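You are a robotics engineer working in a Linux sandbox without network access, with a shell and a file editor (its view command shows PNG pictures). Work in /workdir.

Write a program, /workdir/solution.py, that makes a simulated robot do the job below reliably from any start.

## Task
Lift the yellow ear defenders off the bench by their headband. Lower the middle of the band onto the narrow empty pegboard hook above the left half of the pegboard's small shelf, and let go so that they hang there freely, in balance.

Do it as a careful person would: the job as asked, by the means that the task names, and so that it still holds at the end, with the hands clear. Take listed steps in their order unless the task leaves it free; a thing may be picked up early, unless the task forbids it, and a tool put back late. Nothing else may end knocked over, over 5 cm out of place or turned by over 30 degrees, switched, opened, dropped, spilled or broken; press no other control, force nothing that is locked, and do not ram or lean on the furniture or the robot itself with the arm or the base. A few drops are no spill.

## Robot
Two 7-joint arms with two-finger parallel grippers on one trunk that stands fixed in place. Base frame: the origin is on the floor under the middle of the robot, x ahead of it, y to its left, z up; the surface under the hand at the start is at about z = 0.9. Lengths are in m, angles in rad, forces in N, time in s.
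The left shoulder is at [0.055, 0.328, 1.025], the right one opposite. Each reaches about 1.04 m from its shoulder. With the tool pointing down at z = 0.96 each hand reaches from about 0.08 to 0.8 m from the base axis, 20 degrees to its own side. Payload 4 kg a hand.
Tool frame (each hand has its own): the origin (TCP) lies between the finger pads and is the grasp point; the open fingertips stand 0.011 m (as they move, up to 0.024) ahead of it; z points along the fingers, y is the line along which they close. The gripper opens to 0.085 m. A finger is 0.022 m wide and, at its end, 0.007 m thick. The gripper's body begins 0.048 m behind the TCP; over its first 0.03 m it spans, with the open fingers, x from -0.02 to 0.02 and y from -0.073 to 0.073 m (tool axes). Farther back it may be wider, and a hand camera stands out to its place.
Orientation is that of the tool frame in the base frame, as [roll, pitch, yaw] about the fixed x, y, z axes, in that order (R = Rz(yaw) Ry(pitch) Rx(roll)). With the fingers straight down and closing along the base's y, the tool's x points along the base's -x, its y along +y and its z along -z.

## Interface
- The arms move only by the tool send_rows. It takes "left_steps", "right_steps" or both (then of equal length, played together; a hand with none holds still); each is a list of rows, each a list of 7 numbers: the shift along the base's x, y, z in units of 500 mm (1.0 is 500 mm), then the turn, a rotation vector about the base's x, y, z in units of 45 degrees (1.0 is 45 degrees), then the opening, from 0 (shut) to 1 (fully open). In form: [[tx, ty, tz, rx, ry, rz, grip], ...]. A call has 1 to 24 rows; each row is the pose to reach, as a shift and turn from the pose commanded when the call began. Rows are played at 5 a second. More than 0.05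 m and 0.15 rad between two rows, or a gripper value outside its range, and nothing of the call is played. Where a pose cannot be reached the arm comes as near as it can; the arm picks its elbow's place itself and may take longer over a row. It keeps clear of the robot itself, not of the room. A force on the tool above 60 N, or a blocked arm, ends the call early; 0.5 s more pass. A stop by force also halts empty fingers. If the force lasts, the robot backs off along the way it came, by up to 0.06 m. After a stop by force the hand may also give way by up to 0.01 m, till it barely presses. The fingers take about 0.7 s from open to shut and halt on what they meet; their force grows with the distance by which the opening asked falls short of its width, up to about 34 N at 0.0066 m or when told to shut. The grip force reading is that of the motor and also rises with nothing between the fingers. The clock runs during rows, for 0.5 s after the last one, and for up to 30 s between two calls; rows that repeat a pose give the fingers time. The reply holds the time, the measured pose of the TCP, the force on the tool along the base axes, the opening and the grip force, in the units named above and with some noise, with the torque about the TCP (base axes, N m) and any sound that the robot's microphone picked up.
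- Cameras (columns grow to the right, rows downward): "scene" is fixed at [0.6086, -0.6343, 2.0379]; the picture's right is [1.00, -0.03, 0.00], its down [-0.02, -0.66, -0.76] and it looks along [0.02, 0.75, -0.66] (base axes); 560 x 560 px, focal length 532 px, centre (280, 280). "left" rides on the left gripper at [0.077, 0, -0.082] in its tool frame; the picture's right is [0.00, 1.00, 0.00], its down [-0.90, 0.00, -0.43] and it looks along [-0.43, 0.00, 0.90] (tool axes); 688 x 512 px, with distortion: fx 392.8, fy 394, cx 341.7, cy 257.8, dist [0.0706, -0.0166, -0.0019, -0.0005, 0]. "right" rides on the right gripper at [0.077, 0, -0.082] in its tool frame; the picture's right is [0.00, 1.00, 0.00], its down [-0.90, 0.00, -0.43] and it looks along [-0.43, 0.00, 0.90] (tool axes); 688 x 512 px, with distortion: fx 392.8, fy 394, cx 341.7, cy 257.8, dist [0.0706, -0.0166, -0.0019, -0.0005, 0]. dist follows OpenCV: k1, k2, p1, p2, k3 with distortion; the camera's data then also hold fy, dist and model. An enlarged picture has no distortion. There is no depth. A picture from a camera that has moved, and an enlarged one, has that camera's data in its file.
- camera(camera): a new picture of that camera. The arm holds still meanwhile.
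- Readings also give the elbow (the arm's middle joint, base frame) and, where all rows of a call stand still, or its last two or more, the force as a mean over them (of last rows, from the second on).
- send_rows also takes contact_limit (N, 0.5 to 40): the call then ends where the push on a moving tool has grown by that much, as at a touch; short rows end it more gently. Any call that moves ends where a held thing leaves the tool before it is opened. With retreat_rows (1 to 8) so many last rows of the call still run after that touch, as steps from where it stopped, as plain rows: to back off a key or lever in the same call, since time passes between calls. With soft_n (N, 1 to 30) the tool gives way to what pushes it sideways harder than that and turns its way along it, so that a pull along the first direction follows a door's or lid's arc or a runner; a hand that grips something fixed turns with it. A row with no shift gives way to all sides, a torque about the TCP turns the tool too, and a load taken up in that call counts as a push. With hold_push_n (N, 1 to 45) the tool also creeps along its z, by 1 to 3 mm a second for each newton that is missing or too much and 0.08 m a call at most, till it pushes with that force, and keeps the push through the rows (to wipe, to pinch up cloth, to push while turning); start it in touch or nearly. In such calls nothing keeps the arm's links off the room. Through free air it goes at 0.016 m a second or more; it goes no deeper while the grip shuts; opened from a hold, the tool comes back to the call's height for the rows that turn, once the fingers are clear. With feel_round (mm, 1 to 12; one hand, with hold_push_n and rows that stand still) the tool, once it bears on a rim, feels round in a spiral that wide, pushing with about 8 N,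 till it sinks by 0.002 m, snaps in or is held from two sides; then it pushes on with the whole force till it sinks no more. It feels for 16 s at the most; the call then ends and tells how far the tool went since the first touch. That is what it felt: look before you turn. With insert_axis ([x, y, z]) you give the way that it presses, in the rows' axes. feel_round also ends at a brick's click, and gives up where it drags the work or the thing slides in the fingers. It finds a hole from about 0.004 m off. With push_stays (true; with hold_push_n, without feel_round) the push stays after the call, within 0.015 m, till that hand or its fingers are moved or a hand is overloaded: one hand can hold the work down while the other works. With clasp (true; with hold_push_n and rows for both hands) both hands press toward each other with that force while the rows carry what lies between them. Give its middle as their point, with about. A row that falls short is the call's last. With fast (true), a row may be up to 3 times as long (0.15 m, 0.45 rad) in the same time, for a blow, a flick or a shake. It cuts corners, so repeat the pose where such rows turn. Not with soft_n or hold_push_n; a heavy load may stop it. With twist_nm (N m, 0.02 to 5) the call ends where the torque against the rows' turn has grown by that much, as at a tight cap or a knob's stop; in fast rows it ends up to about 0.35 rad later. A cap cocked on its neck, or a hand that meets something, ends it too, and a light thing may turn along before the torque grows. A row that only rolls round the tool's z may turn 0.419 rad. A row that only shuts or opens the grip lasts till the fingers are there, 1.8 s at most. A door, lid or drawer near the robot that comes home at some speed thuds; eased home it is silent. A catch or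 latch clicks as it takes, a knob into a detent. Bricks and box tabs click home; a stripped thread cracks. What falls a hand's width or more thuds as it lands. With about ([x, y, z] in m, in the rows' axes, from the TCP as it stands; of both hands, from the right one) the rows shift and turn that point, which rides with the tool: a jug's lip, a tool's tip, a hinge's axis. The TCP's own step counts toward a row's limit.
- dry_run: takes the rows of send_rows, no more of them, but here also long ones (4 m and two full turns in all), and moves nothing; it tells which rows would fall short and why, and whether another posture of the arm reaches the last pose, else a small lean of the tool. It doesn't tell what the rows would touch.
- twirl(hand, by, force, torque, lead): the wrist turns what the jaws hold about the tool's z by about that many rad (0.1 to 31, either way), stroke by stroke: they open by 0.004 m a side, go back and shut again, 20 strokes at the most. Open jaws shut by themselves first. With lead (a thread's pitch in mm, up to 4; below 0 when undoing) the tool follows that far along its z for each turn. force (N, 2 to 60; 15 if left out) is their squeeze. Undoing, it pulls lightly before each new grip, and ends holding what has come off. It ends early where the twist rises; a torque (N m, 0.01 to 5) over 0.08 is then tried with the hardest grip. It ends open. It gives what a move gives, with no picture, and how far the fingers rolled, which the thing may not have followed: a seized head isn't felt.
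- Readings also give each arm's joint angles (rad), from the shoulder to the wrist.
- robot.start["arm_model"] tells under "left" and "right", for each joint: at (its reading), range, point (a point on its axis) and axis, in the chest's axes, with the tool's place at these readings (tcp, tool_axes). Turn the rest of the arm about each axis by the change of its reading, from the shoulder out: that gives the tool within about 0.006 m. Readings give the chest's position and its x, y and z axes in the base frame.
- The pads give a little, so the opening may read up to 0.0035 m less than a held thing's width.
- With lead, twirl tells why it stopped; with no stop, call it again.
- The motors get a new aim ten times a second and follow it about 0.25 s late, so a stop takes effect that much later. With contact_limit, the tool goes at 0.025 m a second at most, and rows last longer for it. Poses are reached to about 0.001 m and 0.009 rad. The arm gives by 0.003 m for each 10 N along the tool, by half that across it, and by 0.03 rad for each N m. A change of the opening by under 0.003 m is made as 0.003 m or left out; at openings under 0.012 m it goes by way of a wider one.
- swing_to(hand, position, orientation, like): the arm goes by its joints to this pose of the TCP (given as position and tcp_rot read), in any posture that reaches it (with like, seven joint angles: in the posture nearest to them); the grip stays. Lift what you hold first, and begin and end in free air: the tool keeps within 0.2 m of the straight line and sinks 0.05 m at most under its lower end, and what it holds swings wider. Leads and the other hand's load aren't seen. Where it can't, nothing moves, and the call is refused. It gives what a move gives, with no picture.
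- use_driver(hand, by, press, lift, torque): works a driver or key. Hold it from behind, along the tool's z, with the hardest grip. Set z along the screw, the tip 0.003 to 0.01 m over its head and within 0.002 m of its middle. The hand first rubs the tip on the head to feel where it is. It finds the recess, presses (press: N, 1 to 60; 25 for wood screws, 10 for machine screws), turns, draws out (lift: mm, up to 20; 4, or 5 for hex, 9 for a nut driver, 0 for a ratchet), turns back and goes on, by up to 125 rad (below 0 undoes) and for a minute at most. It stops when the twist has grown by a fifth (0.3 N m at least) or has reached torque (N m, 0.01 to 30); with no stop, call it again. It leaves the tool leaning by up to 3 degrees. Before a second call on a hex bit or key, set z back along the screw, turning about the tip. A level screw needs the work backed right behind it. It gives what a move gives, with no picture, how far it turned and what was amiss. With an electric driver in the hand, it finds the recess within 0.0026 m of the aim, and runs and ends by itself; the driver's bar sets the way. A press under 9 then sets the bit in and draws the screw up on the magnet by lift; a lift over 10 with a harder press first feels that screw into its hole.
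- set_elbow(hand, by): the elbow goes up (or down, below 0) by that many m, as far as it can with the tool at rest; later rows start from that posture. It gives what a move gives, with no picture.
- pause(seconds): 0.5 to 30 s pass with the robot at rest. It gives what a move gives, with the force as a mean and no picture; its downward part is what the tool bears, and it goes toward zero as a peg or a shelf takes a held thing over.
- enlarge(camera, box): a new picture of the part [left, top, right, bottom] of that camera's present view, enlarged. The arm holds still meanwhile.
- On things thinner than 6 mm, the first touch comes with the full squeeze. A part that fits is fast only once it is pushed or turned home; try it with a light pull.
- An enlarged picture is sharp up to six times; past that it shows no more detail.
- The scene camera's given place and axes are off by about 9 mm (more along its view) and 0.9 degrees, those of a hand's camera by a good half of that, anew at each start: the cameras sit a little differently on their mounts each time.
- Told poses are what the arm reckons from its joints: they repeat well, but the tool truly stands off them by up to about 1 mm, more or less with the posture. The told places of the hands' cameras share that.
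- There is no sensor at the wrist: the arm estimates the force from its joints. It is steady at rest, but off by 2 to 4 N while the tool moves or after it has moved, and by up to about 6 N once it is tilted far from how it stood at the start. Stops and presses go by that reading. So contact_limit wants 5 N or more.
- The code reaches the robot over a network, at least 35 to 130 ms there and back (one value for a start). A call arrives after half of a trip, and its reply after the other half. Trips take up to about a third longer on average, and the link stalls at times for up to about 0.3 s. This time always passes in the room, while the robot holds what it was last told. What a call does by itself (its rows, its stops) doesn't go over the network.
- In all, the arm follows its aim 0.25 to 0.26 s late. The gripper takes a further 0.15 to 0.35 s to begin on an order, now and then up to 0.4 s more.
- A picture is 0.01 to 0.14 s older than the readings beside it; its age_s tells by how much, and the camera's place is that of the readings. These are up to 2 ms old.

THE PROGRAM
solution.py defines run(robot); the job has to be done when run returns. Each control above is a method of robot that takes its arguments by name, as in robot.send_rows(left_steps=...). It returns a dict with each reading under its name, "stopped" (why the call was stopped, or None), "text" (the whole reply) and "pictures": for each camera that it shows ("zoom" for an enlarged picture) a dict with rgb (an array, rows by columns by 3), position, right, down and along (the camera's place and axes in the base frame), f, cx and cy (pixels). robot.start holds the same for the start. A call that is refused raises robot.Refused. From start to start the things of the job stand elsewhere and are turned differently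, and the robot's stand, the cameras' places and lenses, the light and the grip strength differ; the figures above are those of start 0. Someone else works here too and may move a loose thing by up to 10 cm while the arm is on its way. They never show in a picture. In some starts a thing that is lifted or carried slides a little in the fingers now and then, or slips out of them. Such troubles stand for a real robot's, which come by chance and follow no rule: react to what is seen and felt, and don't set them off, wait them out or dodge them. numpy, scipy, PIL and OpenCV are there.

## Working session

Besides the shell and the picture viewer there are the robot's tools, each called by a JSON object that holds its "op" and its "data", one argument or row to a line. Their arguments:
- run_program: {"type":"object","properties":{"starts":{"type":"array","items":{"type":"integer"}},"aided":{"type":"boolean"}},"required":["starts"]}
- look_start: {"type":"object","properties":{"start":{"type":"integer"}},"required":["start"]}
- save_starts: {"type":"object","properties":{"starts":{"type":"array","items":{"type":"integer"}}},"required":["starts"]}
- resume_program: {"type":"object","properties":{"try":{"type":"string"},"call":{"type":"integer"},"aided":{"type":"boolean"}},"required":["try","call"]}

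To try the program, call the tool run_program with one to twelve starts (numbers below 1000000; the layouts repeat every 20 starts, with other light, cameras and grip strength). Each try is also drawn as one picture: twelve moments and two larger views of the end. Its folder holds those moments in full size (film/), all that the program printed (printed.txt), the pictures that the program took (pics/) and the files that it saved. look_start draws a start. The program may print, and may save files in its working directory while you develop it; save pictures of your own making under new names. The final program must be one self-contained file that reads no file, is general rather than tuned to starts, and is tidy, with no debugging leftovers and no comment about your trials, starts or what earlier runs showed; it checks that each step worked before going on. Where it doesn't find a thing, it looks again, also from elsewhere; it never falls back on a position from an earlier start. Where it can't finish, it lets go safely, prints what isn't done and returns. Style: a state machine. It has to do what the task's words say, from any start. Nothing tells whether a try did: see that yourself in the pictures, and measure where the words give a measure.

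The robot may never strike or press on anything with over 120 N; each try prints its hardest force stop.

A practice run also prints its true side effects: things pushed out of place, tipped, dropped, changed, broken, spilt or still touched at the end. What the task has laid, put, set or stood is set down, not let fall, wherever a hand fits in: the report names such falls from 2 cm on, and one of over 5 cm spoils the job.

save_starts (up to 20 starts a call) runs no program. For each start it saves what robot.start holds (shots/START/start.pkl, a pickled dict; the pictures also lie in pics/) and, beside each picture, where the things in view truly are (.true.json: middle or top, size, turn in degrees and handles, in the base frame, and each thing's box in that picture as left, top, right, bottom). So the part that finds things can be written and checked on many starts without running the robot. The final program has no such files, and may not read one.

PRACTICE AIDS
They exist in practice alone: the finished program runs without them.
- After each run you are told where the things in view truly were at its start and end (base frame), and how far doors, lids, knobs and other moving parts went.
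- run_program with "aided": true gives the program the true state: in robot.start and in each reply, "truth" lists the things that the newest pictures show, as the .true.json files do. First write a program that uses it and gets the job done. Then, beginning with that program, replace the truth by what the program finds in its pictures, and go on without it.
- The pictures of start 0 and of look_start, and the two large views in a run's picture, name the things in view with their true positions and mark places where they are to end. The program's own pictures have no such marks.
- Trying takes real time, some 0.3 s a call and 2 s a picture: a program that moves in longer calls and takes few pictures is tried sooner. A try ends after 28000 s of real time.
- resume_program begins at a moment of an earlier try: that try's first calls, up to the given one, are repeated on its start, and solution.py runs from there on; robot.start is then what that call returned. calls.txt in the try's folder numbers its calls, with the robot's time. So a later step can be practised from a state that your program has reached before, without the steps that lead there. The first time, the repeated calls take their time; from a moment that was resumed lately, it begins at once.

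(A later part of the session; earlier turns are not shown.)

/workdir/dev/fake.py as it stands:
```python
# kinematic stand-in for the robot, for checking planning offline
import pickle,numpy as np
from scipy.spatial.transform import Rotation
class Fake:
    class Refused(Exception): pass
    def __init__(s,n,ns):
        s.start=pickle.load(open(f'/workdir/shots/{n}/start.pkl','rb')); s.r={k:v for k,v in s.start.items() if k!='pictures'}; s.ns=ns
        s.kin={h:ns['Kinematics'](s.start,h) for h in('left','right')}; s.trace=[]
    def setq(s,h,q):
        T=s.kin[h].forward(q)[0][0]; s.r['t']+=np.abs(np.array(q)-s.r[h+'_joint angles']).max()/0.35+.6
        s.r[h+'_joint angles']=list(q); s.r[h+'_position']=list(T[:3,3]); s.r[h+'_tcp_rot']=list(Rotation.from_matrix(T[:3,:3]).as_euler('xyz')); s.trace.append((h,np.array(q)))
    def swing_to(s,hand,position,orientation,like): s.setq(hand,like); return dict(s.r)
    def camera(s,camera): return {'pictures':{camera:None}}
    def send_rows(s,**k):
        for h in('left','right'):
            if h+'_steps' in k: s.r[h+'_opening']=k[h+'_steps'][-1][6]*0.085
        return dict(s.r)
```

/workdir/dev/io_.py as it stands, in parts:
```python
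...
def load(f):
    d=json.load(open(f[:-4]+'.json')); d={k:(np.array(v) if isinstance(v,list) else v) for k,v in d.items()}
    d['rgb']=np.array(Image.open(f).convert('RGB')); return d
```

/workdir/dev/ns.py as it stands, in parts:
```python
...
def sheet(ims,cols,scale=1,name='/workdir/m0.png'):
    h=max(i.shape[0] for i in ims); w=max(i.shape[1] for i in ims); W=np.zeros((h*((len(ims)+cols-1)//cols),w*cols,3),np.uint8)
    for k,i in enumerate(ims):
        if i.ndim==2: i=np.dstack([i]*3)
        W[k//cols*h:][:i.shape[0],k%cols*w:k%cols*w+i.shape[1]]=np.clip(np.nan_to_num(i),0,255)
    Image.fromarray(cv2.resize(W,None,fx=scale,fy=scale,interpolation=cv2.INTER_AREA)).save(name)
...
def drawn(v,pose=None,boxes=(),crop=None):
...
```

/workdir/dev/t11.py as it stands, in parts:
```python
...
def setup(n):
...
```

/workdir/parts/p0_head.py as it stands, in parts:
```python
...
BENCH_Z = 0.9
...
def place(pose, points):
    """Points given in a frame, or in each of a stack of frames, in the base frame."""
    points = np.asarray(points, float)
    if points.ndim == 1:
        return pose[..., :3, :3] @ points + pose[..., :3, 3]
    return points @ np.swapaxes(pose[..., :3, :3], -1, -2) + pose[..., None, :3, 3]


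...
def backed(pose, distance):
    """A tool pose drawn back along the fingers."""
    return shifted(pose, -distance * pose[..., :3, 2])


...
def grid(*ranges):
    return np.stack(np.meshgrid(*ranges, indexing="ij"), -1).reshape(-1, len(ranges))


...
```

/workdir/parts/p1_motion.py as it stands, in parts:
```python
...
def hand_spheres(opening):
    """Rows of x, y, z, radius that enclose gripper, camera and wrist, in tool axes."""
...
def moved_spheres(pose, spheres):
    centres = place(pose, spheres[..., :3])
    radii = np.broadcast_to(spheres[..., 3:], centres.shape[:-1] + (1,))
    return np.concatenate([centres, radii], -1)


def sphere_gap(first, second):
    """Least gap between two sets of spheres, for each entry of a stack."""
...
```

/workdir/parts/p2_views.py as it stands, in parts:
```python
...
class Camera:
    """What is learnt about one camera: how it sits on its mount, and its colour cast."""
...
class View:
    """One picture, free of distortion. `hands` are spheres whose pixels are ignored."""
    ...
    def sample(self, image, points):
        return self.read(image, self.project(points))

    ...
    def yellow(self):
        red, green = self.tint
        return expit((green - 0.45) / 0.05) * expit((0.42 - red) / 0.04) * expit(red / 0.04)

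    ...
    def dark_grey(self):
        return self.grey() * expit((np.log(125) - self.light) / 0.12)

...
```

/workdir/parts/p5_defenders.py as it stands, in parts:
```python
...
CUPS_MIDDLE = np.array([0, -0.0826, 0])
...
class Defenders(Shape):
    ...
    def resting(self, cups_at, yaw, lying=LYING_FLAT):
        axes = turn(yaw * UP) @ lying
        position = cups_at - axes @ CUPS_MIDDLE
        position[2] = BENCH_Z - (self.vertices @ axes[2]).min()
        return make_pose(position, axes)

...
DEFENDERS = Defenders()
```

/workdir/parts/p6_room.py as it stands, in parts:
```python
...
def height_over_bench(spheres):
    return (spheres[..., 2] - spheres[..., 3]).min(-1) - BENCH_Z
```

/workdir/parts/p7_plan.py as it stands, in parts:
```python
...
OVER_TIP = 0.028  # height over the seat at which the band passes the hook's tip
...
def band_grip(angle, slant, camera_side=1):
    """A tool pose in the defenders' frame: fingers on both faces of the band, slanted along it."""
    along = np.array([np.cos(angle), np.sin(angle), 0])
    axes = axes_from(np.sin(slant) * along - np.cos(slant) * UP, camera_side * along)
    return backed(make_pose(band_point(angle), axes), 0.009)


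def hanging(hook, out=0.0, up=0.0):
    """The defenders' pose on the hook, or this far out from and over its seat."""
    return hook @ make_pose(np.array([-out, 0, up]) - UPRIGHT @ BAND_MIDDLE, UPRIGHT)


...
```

```bash
cd /workdir; cat runs/006_start11/said.txt; echo; cat runs/006_start0/said.txt | cut -c1-150
```

```text
survey_board t=23 cpu 2.3   
survey_hook t=46 cpu 2.5  [0.8294 0.0642 1.6022] 
   fit [28, 33] q0.46 [-1.  -1.1  5.6] [-0.9  4.6 -0.4]
   fit [28, 33] q0.48 [ 0.3 -0.6  4. ] [-1.   2.1  0.4]
   fit [28, 33] q0.46 [ 0.  -5.8  5.8] [-0.7  4.8  4.5]
   fit [28, 33] q0.48 [-0.4 -0.3  6.4] [-2.3  2.4 -0.3]
   fit [28, 33] q0.22 [-3.7  1.9  8.4] [ 3.9 -2.   1.4]
   fit [28, 33] q0.28 [-5.7  3.6  8.9] [3.6 0.1 2.7]
   fit [28, 33] q0.10 [1.8 2.3 4.2] [ 1.7 -1.1 -0.9]
   fit [28, 33] q0.16 [ 0.   1.7 -6.2] [-0.1  1.8  0.8]
   fit [28, 33] q0.83 [-0.5 -1.5 -2. ] [ 0.5  0.3 -0.6]
   fit [28, 33] q0.83 [-0.7  0.3 -0. ] [0.  0.  0.2]
survey_bench t=64 cpu 6.6   
choose_grip t=95 cpu 0.2 ('left', True, 0.0357, [0.6, 0.6, 0.1, 1.1, -0.1, 1.4, 0.0])  
   fit [53] q0.79 [-1.5 -0.1 -1.5] [-0.5 -0.3 -0. ]
   fit [53] q0.76 [ 0.4  0.3 -0. ] [ 0.  -0.  -0.1]
reach_for_band t=99 cpu 0.3 ('left', True, 0.0357, [0.6, 0.7, 0.0, 1.2, -0.1, 1.1, 0.0])  
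   fit [58] q0.56 [-1.1 -0.3 -1.1] [0.7 0.1 0.1]
grasp t=101 cpu 0.2 ('left', True, 0.012, [0.6, 0.7, 0.0, 1.2, -0.1, 1.1, 0.0])  
   fit [62] q0.87 [ 2.9 -1.5 -4.5] [ 0.9 -1.3  3.3]
lift t=104 cpu 0.2 ('left', True, 0.012, [0.6, 0.6, 0.1, 0.9, -0.1, 1.4, -0.0])  
carry t=110 cpu 0.4 ('left', True, 0.012, [1.0, 0.1, 0.6, 1.1, 0.8, 0.3, -0.2])  
   fit [69, 70] q0.85 [-2.1  0.9  1.6] [-0.2  0.1  0.2]
line_up t=123 cpu 0.8 ('left', True, 0.012, [0.6, 0.3, 0.3, 0.8, 0.5, 0.3, 0.1])  
   fit [74, 75] q0.88 [0.1 0.4 0.2] [-0.2 -0.3 -0.2]
pass_tip t=128 cpu 0.5 ('left', True, 0.012, [0.4, 0.6, 0.1, 0.4, 0.3, 0.4, 0.4])  
   fit [79, 80] q0.69 [ 0.6  0.2 -0. ] [-0.2 -0.2 -0.4]
   fit [79, 80] q0.69 [-2.8 -0.7 -0.3] [-1.2  1.4  1.7]
   Fz -1.6 1.5841
   Fz -2.0 1.5826
   Fz -0.8 1.5825
   Fz 2.4 1.5822
   fit [92, 93] q0.75 [0.1 0.1 1.8] [-0.4  0.  -0.1]
lower t=138 cpu 1.6 ('left', True, 0.012, [0.4, 0.5, 0.2, 0.6, 0.4, 0.3, 0.2])  
release t=144 cpu 0.0 ('left', True, 0.0359, [1.1, 0.2, 0.9, 1.2, 0.7, 0.1, -0.2])  
   fit [98, 99] q0.87 [ 0.8 -0.3  4.5] [0.9 0.1 0.7]
inspect t=148 cpu 0.5 ('left', True, 0.0359, [1.1, 0.2, 0.9, 1.2, 0.7, 0.1, -0.2])  [ 0.9 -1.1  4.5]

survey_board t=22 cpu 2.8   
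survey_hook t=51 cpu 2.8  [0.8269 0.0627 1.6023] 
   fit [29, 34] q0.89 [-1.9  0.   5.2] [-0.3  1.9  0.6]
   fit [29, 34] q0.74 [1. 0. 0.] [-0.   0.  -0.1]
survey_bench t=68 cpu 2.0   
choose_grip t=94 cpu 0.7 ('left', False, 0.0357, [0.8, 0.6, 0.1, 1.1, 0.1, 1.4, 0.6])  
   fit [46] q0.84 [ 2.   0.1 -4.8] [ 0.9 -1.6 -0.2]
   fit [46] q0.84 [0. 0. 0.] [ 0.   0.  -0.1]
reach_for_band t=99 cpu 0.4 ('left', False, 0.0357, [0.8, 0.7, 0.1, 1.3, 0.1, 1.1, 0.5])  
   fit [51] q0.74 [ 0.   0.5 -0.1] [ 0.6 -0.1 -0.5]
grasp t=101 cpu 0.2 ('left', False, 0.0109, [0.8, 0.7, 0.1, 1.3, 0.1, 1.1, 0.5])  
   fit [55] q0.93 [-0.4 -0.1 -7.1] [-1.   2.1 -0.3]
lift t=103 cpu 0.2 ('left', False, 0.0109, [0.8, 0.6, 0.0, 1.0, 0.1, 1.4, 0.6])  
   fit [59] q0.92 [ 2.9 -1.7 -2.6] [-0.5 -0.4  0.5]
   !! stopped in row 2 (left hand): the force on the tool changed by as much as was asked; the commanded pose now lies on the row's line, as far along
set_down t=119 cpu 1.4 ('left', False, 0.0364, [0.8, 0.2, 0.2, 1.6, -0.1, 1.1, 2.1])  
choose_grip t=138 cpu 0.1 ('left', True, 0.0364, [0.8, 0.5, -0.2, 1.3, 0.2, 1.4, -2.5])  
   fit [72] q0.95 [-2.8  0.7  2.2] [ 1.8 -0.1  0.7]
   fit [72] q0.90 [0.5 0.4 0. ] [ 0.  -0.  -0.5]
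reach_for_band t=142 cpu 0.4 ('left', True, 0.0364, [0.8, 0.6, -0.2, 1.5, 0.3, 1.1, -2.6])  
   fit [77] q0.74 [ 0.3 -0.2  1.1] [ 1.8 -0.5  0.1]
grasp t=144 cpu 0.2 ('left', True, 0.0119, [0.8, 0.6, -0.2, 1.5, 0.3, 1.1, -2.6])  
   fit [81] q0.87 [ 0.2  3.8 -2.4] [1.1 1.9 1.6]
lift t=147 cpu 0.2 ('left', True, 0.0119, [0.8, 0.5, -0.2, 1.3, 0.2, 1.5, -2.5])  
carry t=156 cpu 0.1 ('left', True, 0.0115, [0.8, 0.1, 0.4, 1.1, 0.9, 0.3, -0.3])  
   fit [89, 90] q0.89 [-1.3  0.3  1.7] [ 0.4 -3.2 -3.1]
line_up t=165 cpu 1.0 ('left', True, 0.0115, [0.8, 0.1, 0.4, 1.1, 0.9, 0.3, -0.3])  
   fit [94] q0.89 [ 0.8 -0.8 -0.7] [ 0.6 -3.3 -0.2]
   !! stopped in row 2 (left hand): the force on the tool changed by as much as was asked; the commanded pose now lies on the row's line, as far along
set_down t=180 cpu 1.1 ('left', True, 0.0357, [0.7, 0.4, 0.2, 1.4, -0.2, 1.3, -0.4])  
choose_grip t=193 cpu 0.5 ('left', True, 0.0357, [0.9, 0.3, 0.3, 1.6, -0.1, 1.1, -0.5])  
   fit [106] q0.74 [-0.9  0.2  0.5] [-0.5 -0.6  1.3]
   fit [106] q0.74 [ 0.  -0.3  0. ] [-0.  -0.  -0.2]
reach_for_band t=197 cpu 0.5 ('left', True, 0.0357, [0.9, 0.4, 0.3, 1.7, -0.2, 0.9, -0.5])  
   fit [111] q0.54 [-0.2 -0.4  0.5] [-0.  -0.8 -0.1]
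   EXC Setback('the band is not between the fingers')
grasp t=197 cpu 0.3 ('left', True, 0.0357, [0.9, 0.4, 0.3, 1.7, -0.2, 0.9, -0.5])  
recover t=202 cpu 0.0 ('left', True, 0.0357, [0.9, 0.3, 0.3, 1.6, -0.1, 1.1, -0.5])  
   fit [117, 122] q0.89 [-4.  -2.8  1.1] [-0.8  0.6  0.4]
   fit [117, 122] q0.83 [ 0.  -0.1  0. ] [-0.  0. -0.]
survey_bench t=217 cpu 1.4 ('left', True, 0.0357, [1.4, -0.4, 0.0, 1.7, 0.7, 1.4, -1.0])  
choose_grip t=234 cpu 0.2 ('left', True, 0.0357, [0.9, 0.3, 0.3, 1.6, -0.1, 1.1, -0.5])  
   fit [131] q0.74 [-0.7 -2.  -0.1] [-0.8 -0.5  0.2]
   fit [131] q0.73 [-0.1 -0.2  0. ] [-0.  -0.  -0.1]
reach_for_band t=239 cpu 0.5 ('left', True, 0.0357, [0.9, 0.4, 0.3, 1.7, -0.2, 0.9, -0.5])  
   fit [136] q0.56 [-0.1 -0.2  0.5] [-0.5 -1.1 -0. ]
grasp t=240 cpu 0.2 ('left', True, 0.0119, [0.9, 0.4, 0.3, 1.7, -0.2, 0.8, -0.5])  
   fit [140] q0.56 [3.2 4.9 8. ] [ 0.2 -9.1  8.8]
   fit [140] q0.82 [  5.4   0.8 -11.6] [  1.7 -15.2   0.4]
lift t=243 cpu 0.6 ('left', True, 0.0123, [0.9, 0.3, 0.3, 1.5, -0.1, 1.2, -0.6])  
   fit [145] q0.82 [ 1.6 -1.9 -2. ] [ 7.7 -3.  -0.7]
   !! stopped in row 2 (left hand): the force on the tool changed by as much as was asked; the commanded pose now lies on the row's line, as far along
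set_down t=258 cpu 0.8 ('left', True, 0.0364, [0.8, 0.2, 0.4, 1.8, -0.6, 1.0, -1.5])  
choose_grip t=264 cpu 0.2 ('left', True, 0.0364, [0.8, 0.5, -0.2, 1.3, 0.2, 1.4, -2.5])  
   fit [154] q0.92 [-1.   0.5  1.6] [ 1.6 -0.2  1.8]
   fit [154] q0.90 [0.3 0.3 0. ] [ 0.  -0.  -0.3]
reach_for_band t=268 cpu 0.4 ('left', True, 0.0364, [0.8, 0.6, -0.2, 1.5, 0.3, 1.1, -2.6])  
   fit [159] q0.72 [ 0.3 -0.4  1.1] [ 1.2 -0.2 -0.3]
grasp t=270 cpu 0.3 ('left', True, 0.0119, [0.8, 0.6, -0.2, 1.5, 0.3, 1.1, -2.6])  
   fit [163] q0.87 [ 0.5  4.2 -2.6] [5.4 1.  3.2]
lift t=272 cpu 0.3 ('left', True, 0.0119, [0.8, 0.5, -0.2, 1.2, 0.2, 1.5, -2.5])  
   fit [168] q0.88 [2.  1.7 1.1] [-0.7 -8.6  2. ]
   !! stopped in row 2 (left hand): the force on the tool changed by as much as was asked; the commanded pose now lies on the row's line, as far along
set_down t=289 cpu 0.7 ('left', True, 0.036, [0.4, 0.5, -0.3, 1.3, -0.1, 1.4, -0.5])  
choose_grip t=292 cpu 0.2 ('left', True, 0.036, [0.5, 0.3, -0.3, 1.6, 0.1, 1.1, -0.7])  
   fit [176] q0.70 [-0.5 -0.7  0.7] [-0.5 -1.1  1.1]
   fit [176] q0.71 [-0.8  1.1 -0.7] [ 2.1  2.5 -1.1]
   fit [176] q0.70 [ 0.2 -0.1  0. ] [-0.  -0.  -0.4]
reach_for_band t=297 cpu 0.9 ('left', True, 0.036, [0.5, 0.5, -0.3, 1.7, 0.2, 0.9, -0.8])  
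   fit [182] q0.54 [-0.3 -0.4  0.4] [-0.3 -1.1 -0.1]
   EXC Setback('the band is not between the fingers')
grasp t=297 cpu 0.4 ('left', True, 0.036, [0.5, 0.5, -0.3, 1.7, 0.2, 0.9, -0.8])  
recover t=302 cpu 0.0 ('left', True, 0.036, [0.5, 0.3, -0.3, 1.6, 0.1, 1.1, -0.7])  
   fit [188, 193] q0.82 [-1.1 -0.9  1.4] [-0.7  1.   0.8]
   fit [188, 193] q0.78 [0.2 0.1 0. ] [-0.   0.  -0.4]
survey_bench t=316 cpu 1.6 ('left', True, 0.036, [1.0, -0.3, -0.2, 1.6, 0.6, 1.5, -1.3])  
choose_grip t=333 cpu 0.2 ('left', True, 0.036, [0.5, 0.3, -0.3, 1.6, 0.1, 1.1, -0.7])  
   fit [202] q0.74 [-0.3 -2.   0.6] [-0.5 -0.9  0.7]
   fit [202] q0.73 [ 0.  -0.3  0. ] [-0.  -0.  -0.2]
reach_for_band t=337 cpu 0.5 ('left', True, 0.036, [0.5, 0.5, -0.3, 1.7, 0.2, 0.8, -0.8])  
   fit [207] q0.57 [-0.2 -0.1  0.1] [-0.3 -1.3 -0.1]
grasp t=339 cpu 0.3 ('left', True, 0.0123, [0.5, 0.4, -0.3, 1.7, 0.2, 0.8, -0.8])  
   fit [211] q0.91 [ 4.8  0.9 -1.2] [ 1.9 -0.4  3.7]
lift t=342 cpu 0.2 ('left', True, 0.0119, [0.5, 0.3, -0.3, 1.5, 0.1, 1.2, -0.7])  
carry t=348 cpu 0.5 ('left', True, 0.0112, [0.8, 0.1, 0.4, 1.1, 0.9, 0.3, -0.2])  
   fit [218, 219] q0.85 [-0.6  0.   1.1] [ 3.  -5.4 -5.5]
line_up t=357 cpu 1.2 ('left', True, 0.0112, [0.8, 0.1, 0.4, 1.1, 0.9, 0.3, -0.2])  
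   fit [223] q0.93 [ 0.8 -1.  -2.8] [ 1.  -6.3 -0.1]
set_down t=372 cpu 1.4 ('left', True, 0.0364, [0.6, 0.5, 0.1, 1.3, -0.2, 1.4, -0.4])  
choose_grip t=385 cpu 0.7 ('left', True, 0.0367, [0.9, 0.3, 0.3, 1.6, -0.1, 1.1, -0.5])  
   fit [235] q0.71 [-0.8 -0.7  0.8] [-0.3 -0.9  1.1]
   fit [235] q0.71 [-1.1  1.  -0.6] [ 2.4  2.6 -1.1]
   fit [235] q0.70 [ 0.2 -0.2  0. ] [-0.  -0.  -0.3]
reach_for_band t=390 cpu 0.7 ('left', True, 0.0364, [0.9, 0.4, 0.2, 1.7, -0.2, 0.8, -0.5])  
   fit [241] q0.51 [0.1 0.  0.3] [-0.2 -1.2 -0.2]
   EXC Setback('the band is not between the fingers')
grasp t=390 cpu 0.2 ('left', True, 0.0364, [0.9, 0.4, 0.2, 1.7, -0.2, 0.8, -0.5])  
recover t=395 cpu 0.0 ('left', True, 0.0367, [0.9, 0.3, 0.3, 1.6, -0.1, 1.1, -0.5])  
   fit [247, 252] q0.89 [-2.  -0.5  1.5] [-0.4  0.8  0.9]
   fit [247, 252] q0.82 [0.1 0.1 0. ] [-0.   0.   0.1]
survey_bench t=410 cpu 1.8 ('left', True, 0.0364, [1.4, -0.4, 0.0, 1.7, 0.7, 1.4, -1.0])  
choose_grip t=427 cpu 0.2 ('left', True, 0.0364, [0.9, 0.3, 0.3, 1.6, -0.1, 1.1, -0.5])  
   fit [261] q0.69 [-0.7 -1.7  1.4] [-0.  -1.1  0.2]
   fit [261] q0.72 [-0.5  1.3  1.1] [ 3.2  2.6 -0.7]
   fit [261] q0.71 [ 0.2 -0.2  0. ] [-0.  -0.  -0.3]
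reach_for_band t=432 cpu 0.8 ('left', True, 0.0364, [0.9, 0.4, 0.3, 1.7, -0.2, 0.9, -0.5])  
   fit [267] q0.55 [-0.2 -0.   0.5] [-0.8 -1.8  0.2]
grasp t=434 cpu 0.3 ('left', True, 0.0119, [0.9, 0.4, 0.3, 1.7, -0.2, 0.8, -0.5])  
   fit [271] q0.93 [ 4.7  0.6 -1.5] [ 1.8 -0.7  3.4]
lift t=437 cpu 0.2 ('left', True, 0.0119, [0.9, 0.3, 0.3, 1.5, -0.1, 1.2, -0.5])  
carry t=443 cpu 0.4 ('left', True, 0.0119, [0.9, 0.1, 0.6, 1.1, 0.8, 0.3, -0.2])  
   fit [278, 279] q0.90 [-0.6  0.7  0.2] [ 0.   0.4 -0.1]
line_up t=456 cpu 1.0 ('left', True, 0.0119, [0.6, 0.3, 0.3, 0.8, 0.5, 0.3, 0.1])  
   fit [283, 284] q0.89 [-1.   0.2 -0. ] [ 0.2 -0.7 -0.5]
pass_tip t=461 cpu 0.5 ('left', True, 0.0119, [0.4, 0.6, 0.1, 0.4, 0.3, 0.5, 0.4])  
   fit [288, 289] q0.84 [0.8 0.3 0.9] [-0.5  0.2  0. ]
   Fz -2.0 1.5839
   Fz -1.8 1.5829
   Fz 1.5 1.5819
   fit [298, 299] q0.82 [-0.4 -0.   0.6] [-0.5 -0.3 -0.3]
lower t=469 cpu 1.3 ('left', True, 0.0119, [0.4, 0.5, 0.2, 0.6, 0.4, 0.3, 0.3])  
release t=475 cpu 0.0 ('left', True, 0.036, [1.1, 0.2, 0.9, 1.2, 0.7, 0.1, -0.1])  
   fit [304, 305] q0.90 [1.2 0.1 4.4] [ 0.7 -0.1  0.3]
inspect t=478 cpu 0.5 ('left', True, 0.036, [1.1, 0.2, 0.9, 1.2, 0.7, 0.1, -0.1])  [ 1.1 -0.5  4.4]
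```

View /workdir/runs/006_start11/film.png

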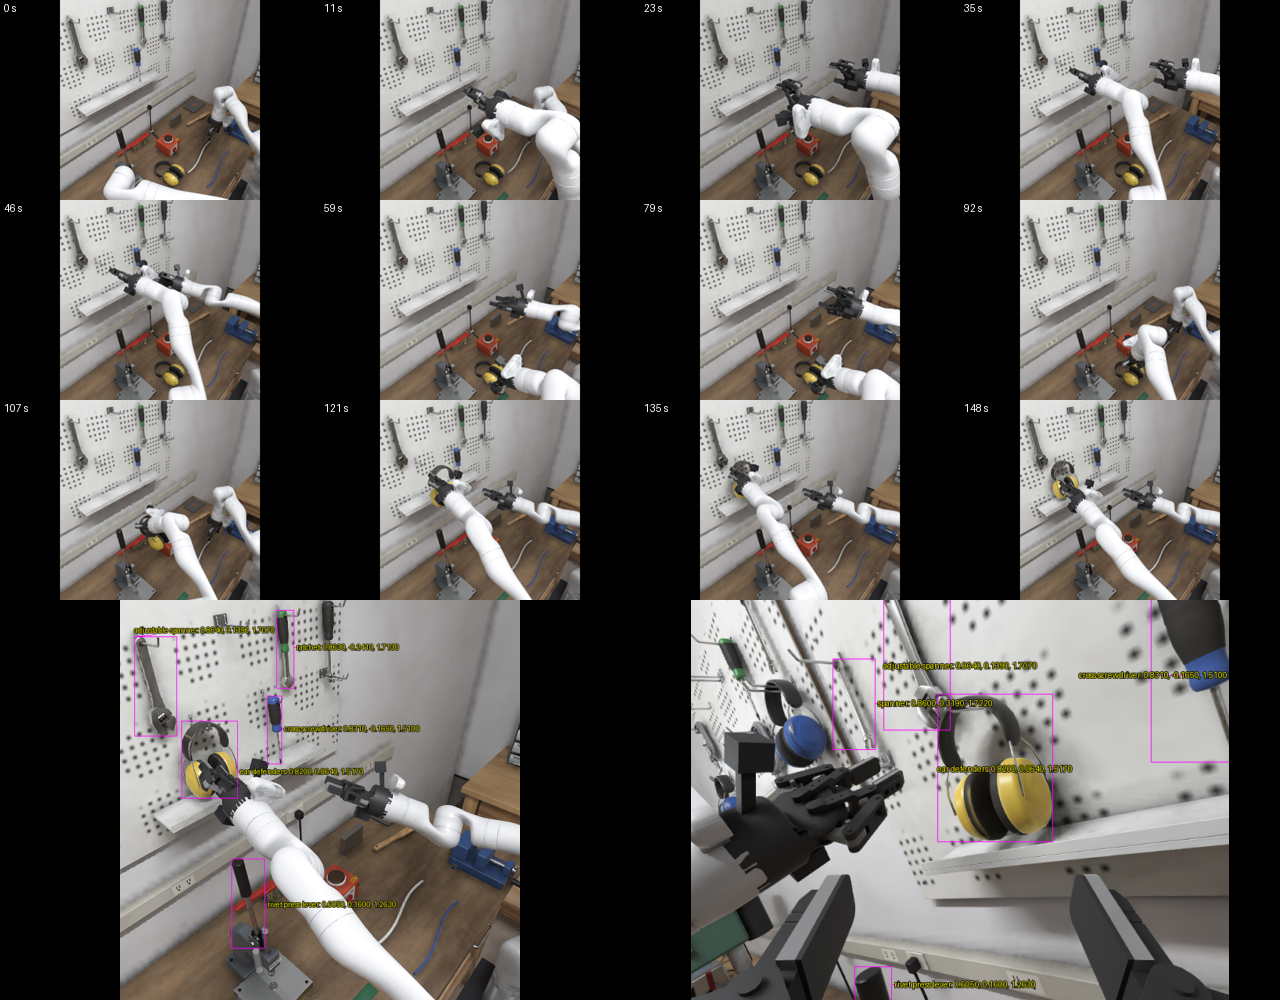

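```bash
cd /workdir/dev; cat >> ns.py <<'E'
def replay(run):
    L,info=pickle.load(open(glob.glob(f'/workdir/runs/{run}/log.pkl')[0],'rb')); V={}
    class Lazy(dict):
        def __missing__(s,k):
            e=L[k]; c=Camera(e['name']); c.mount=e['mount']; c.cast=e['cast']; v=View(c,e['pic'],e['hands']); v.play=e['play']; v.pic=e['pic']; v.state=e['state']; v.truth=e['truth']; s[k]=v; return v
    return L,Lazy(),info
def lastfit(L,k):
    return [e for e in L if e['kind']=='fit' and k in e['views']][-1]
def show(run,ks,cols=2,scale=0.9,crop=None):
    L,V,info=replay(run); ims=[]
    for k in ks:
        F=[e for e in L if e['kind']=='fit' and k in e['views']]
        im=drawn(V[k],max(F,key=lambda e:e['q'])['pose'] if F else None,crop=crop)
        if not crop: im[~V[k].valid]=im[~V[k].valid]*np.array([.6,.6,1])+[0,0,0]
        ims.append(im)
    sheet(ims,cols,scale)
E
cat > t13.py <<'E'
from t11 import *
show('006_start0',[106,111,51,288])
f,J,tr=setup(0)
print('phi/slant: wrist distance | cup gap | bench')
for phi in range(30,91,10):
    row=[]
    for b in range(10,41,5):
        g=band_grip(np.radians(phi),np.radians(b)); tool=hanging(J.hook,0,OVER_TIP)@g
        H=moved_spheres(g,hand_spheres(.036)); 
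        row.append('%.3f|%+.3f|%+.3f'%(np.linalg.norm(backed(tool,.31)[:3,3]-J.left.kin.points[1]),sphere_gap(H,DEFENDERS.cup_spheres),height_over_bench(moved_spheres(DEFENDERS.resting(np.zeros(3),0),H))))
    print(phi,*row)
E
python t13.py
```

```text
phi/slant: wrist distance | cup gap | bench
30 0.759|+0.040|-0.000 0.747|+0.038|-0.001 0.737|+0.035|-0.001 0.731|+0.031|-0.001 0.727|+0.028|-0.001 0.727|+0.024|-0.001 0.730|+0.021|-0.001
40 0.748|+0.037|+0.001 0.734|+0.034|+0.001 0.723|+0.031|+0.000 0.714|+0.027|+0.000 0.709|+0.023|+0.000 0.706|+0.019|-0.000 0.707|+0.014|-0.000
50 0.738|+0.033|+0.003 0.722|+0.030|+0.003 0.709|+0.027|+0.002 0.699|+0.023|+0.002 0.692|+0.018|+0.002 0.689|+0.014|+0.002 0.689|+0.009|+0.002
60 0.729|+0.028|+0.005 0.712|+0.025|+0.004 0.698|+0.022|+0.004 0.687|+0.019|+0.004 0.680|+0.015|+0.004 0.676|+0.009|+0.003 0.675|+0.004|+0.003
70 0.721|+0.024|+0.007 0.704|+0.021|+0.007 0.690|+0.017|+0.006 0.679|+0.014|+0.006 0.671|+0.010|+0.006 0.667|+0.006|+0.006 0.667|+0.001|+0.006
80 0.714|+0.020|+0.009 0.698|+0.016|+0.009 0.685|+0.013|+0.009 0.674|+0.009|+0.008 0.667|+0.005|+0.008 0.664|+0.002|+0.008 0.664|-0.002|+0.008
90 0.709|+0.016|+0.012 0.694|+0.012|+0.011 0.683|+0.009|+0.011 0.674|+0.005|+0.011 0.668|+0.001|+0.010 0.666|-0.002|+0.010 0.667|-0.006|+0.010
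```

View /workdir/m0.png

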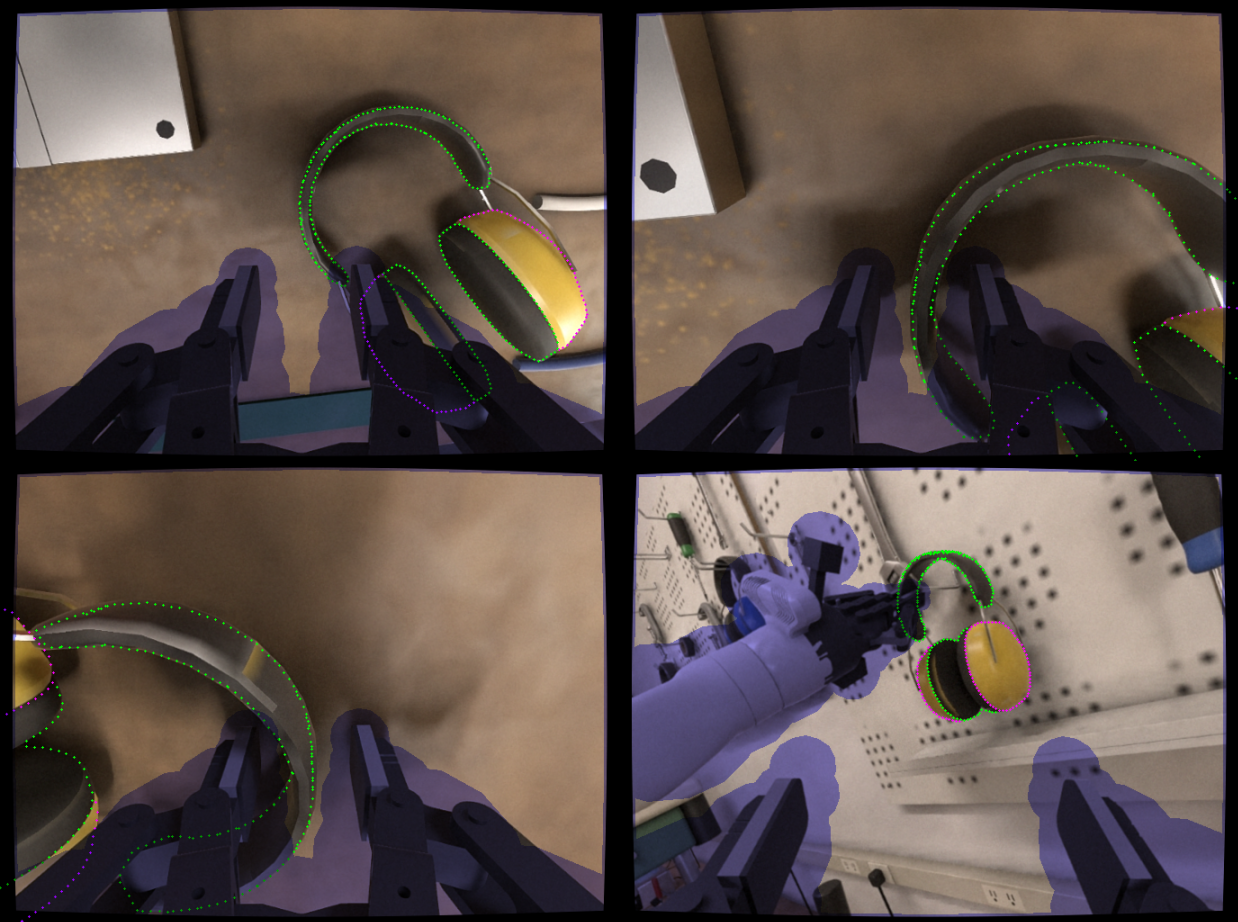

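```bash
cd /workdir/dev; cat > t14.py <<'E'
from ns import *
L,V,info=replay('006_start11'); views=[V[28],V[33]]
spots = grid(np.arange(0.15, 0.88, 0.01), np.arange(-0.6, 0.6, 0.01), [BENCH_Z + 0.05])
y=np.nan_to_num(np.fmin.reduce([v.sample(cv2.GaussianBlur(v.yellow(),(0,0),20),spots) for v in views])); print(spots[y.argmax()],y.max())
F=[e for e in L if e['kind']=='fit' and 28 in e['views']]
print(place(F[-1]['pose'],CUPS_MIDDLE),place(F[0]['pose'],CUPS_MIDDLE))
sheet([drawn(v,F[0]['pose']) for v in views]+[np.dstack([v.yellow(),v.dark_grey(),v.valid*.3])*255 for v in views],2,0.9)
E
python t14.py
```

```text
[ 0.44 -0.13  0.95] 0.3592786
[ 0.4581 -0.0644  0.9411] [ 0.4582 -0.0647  0.94  ]
```

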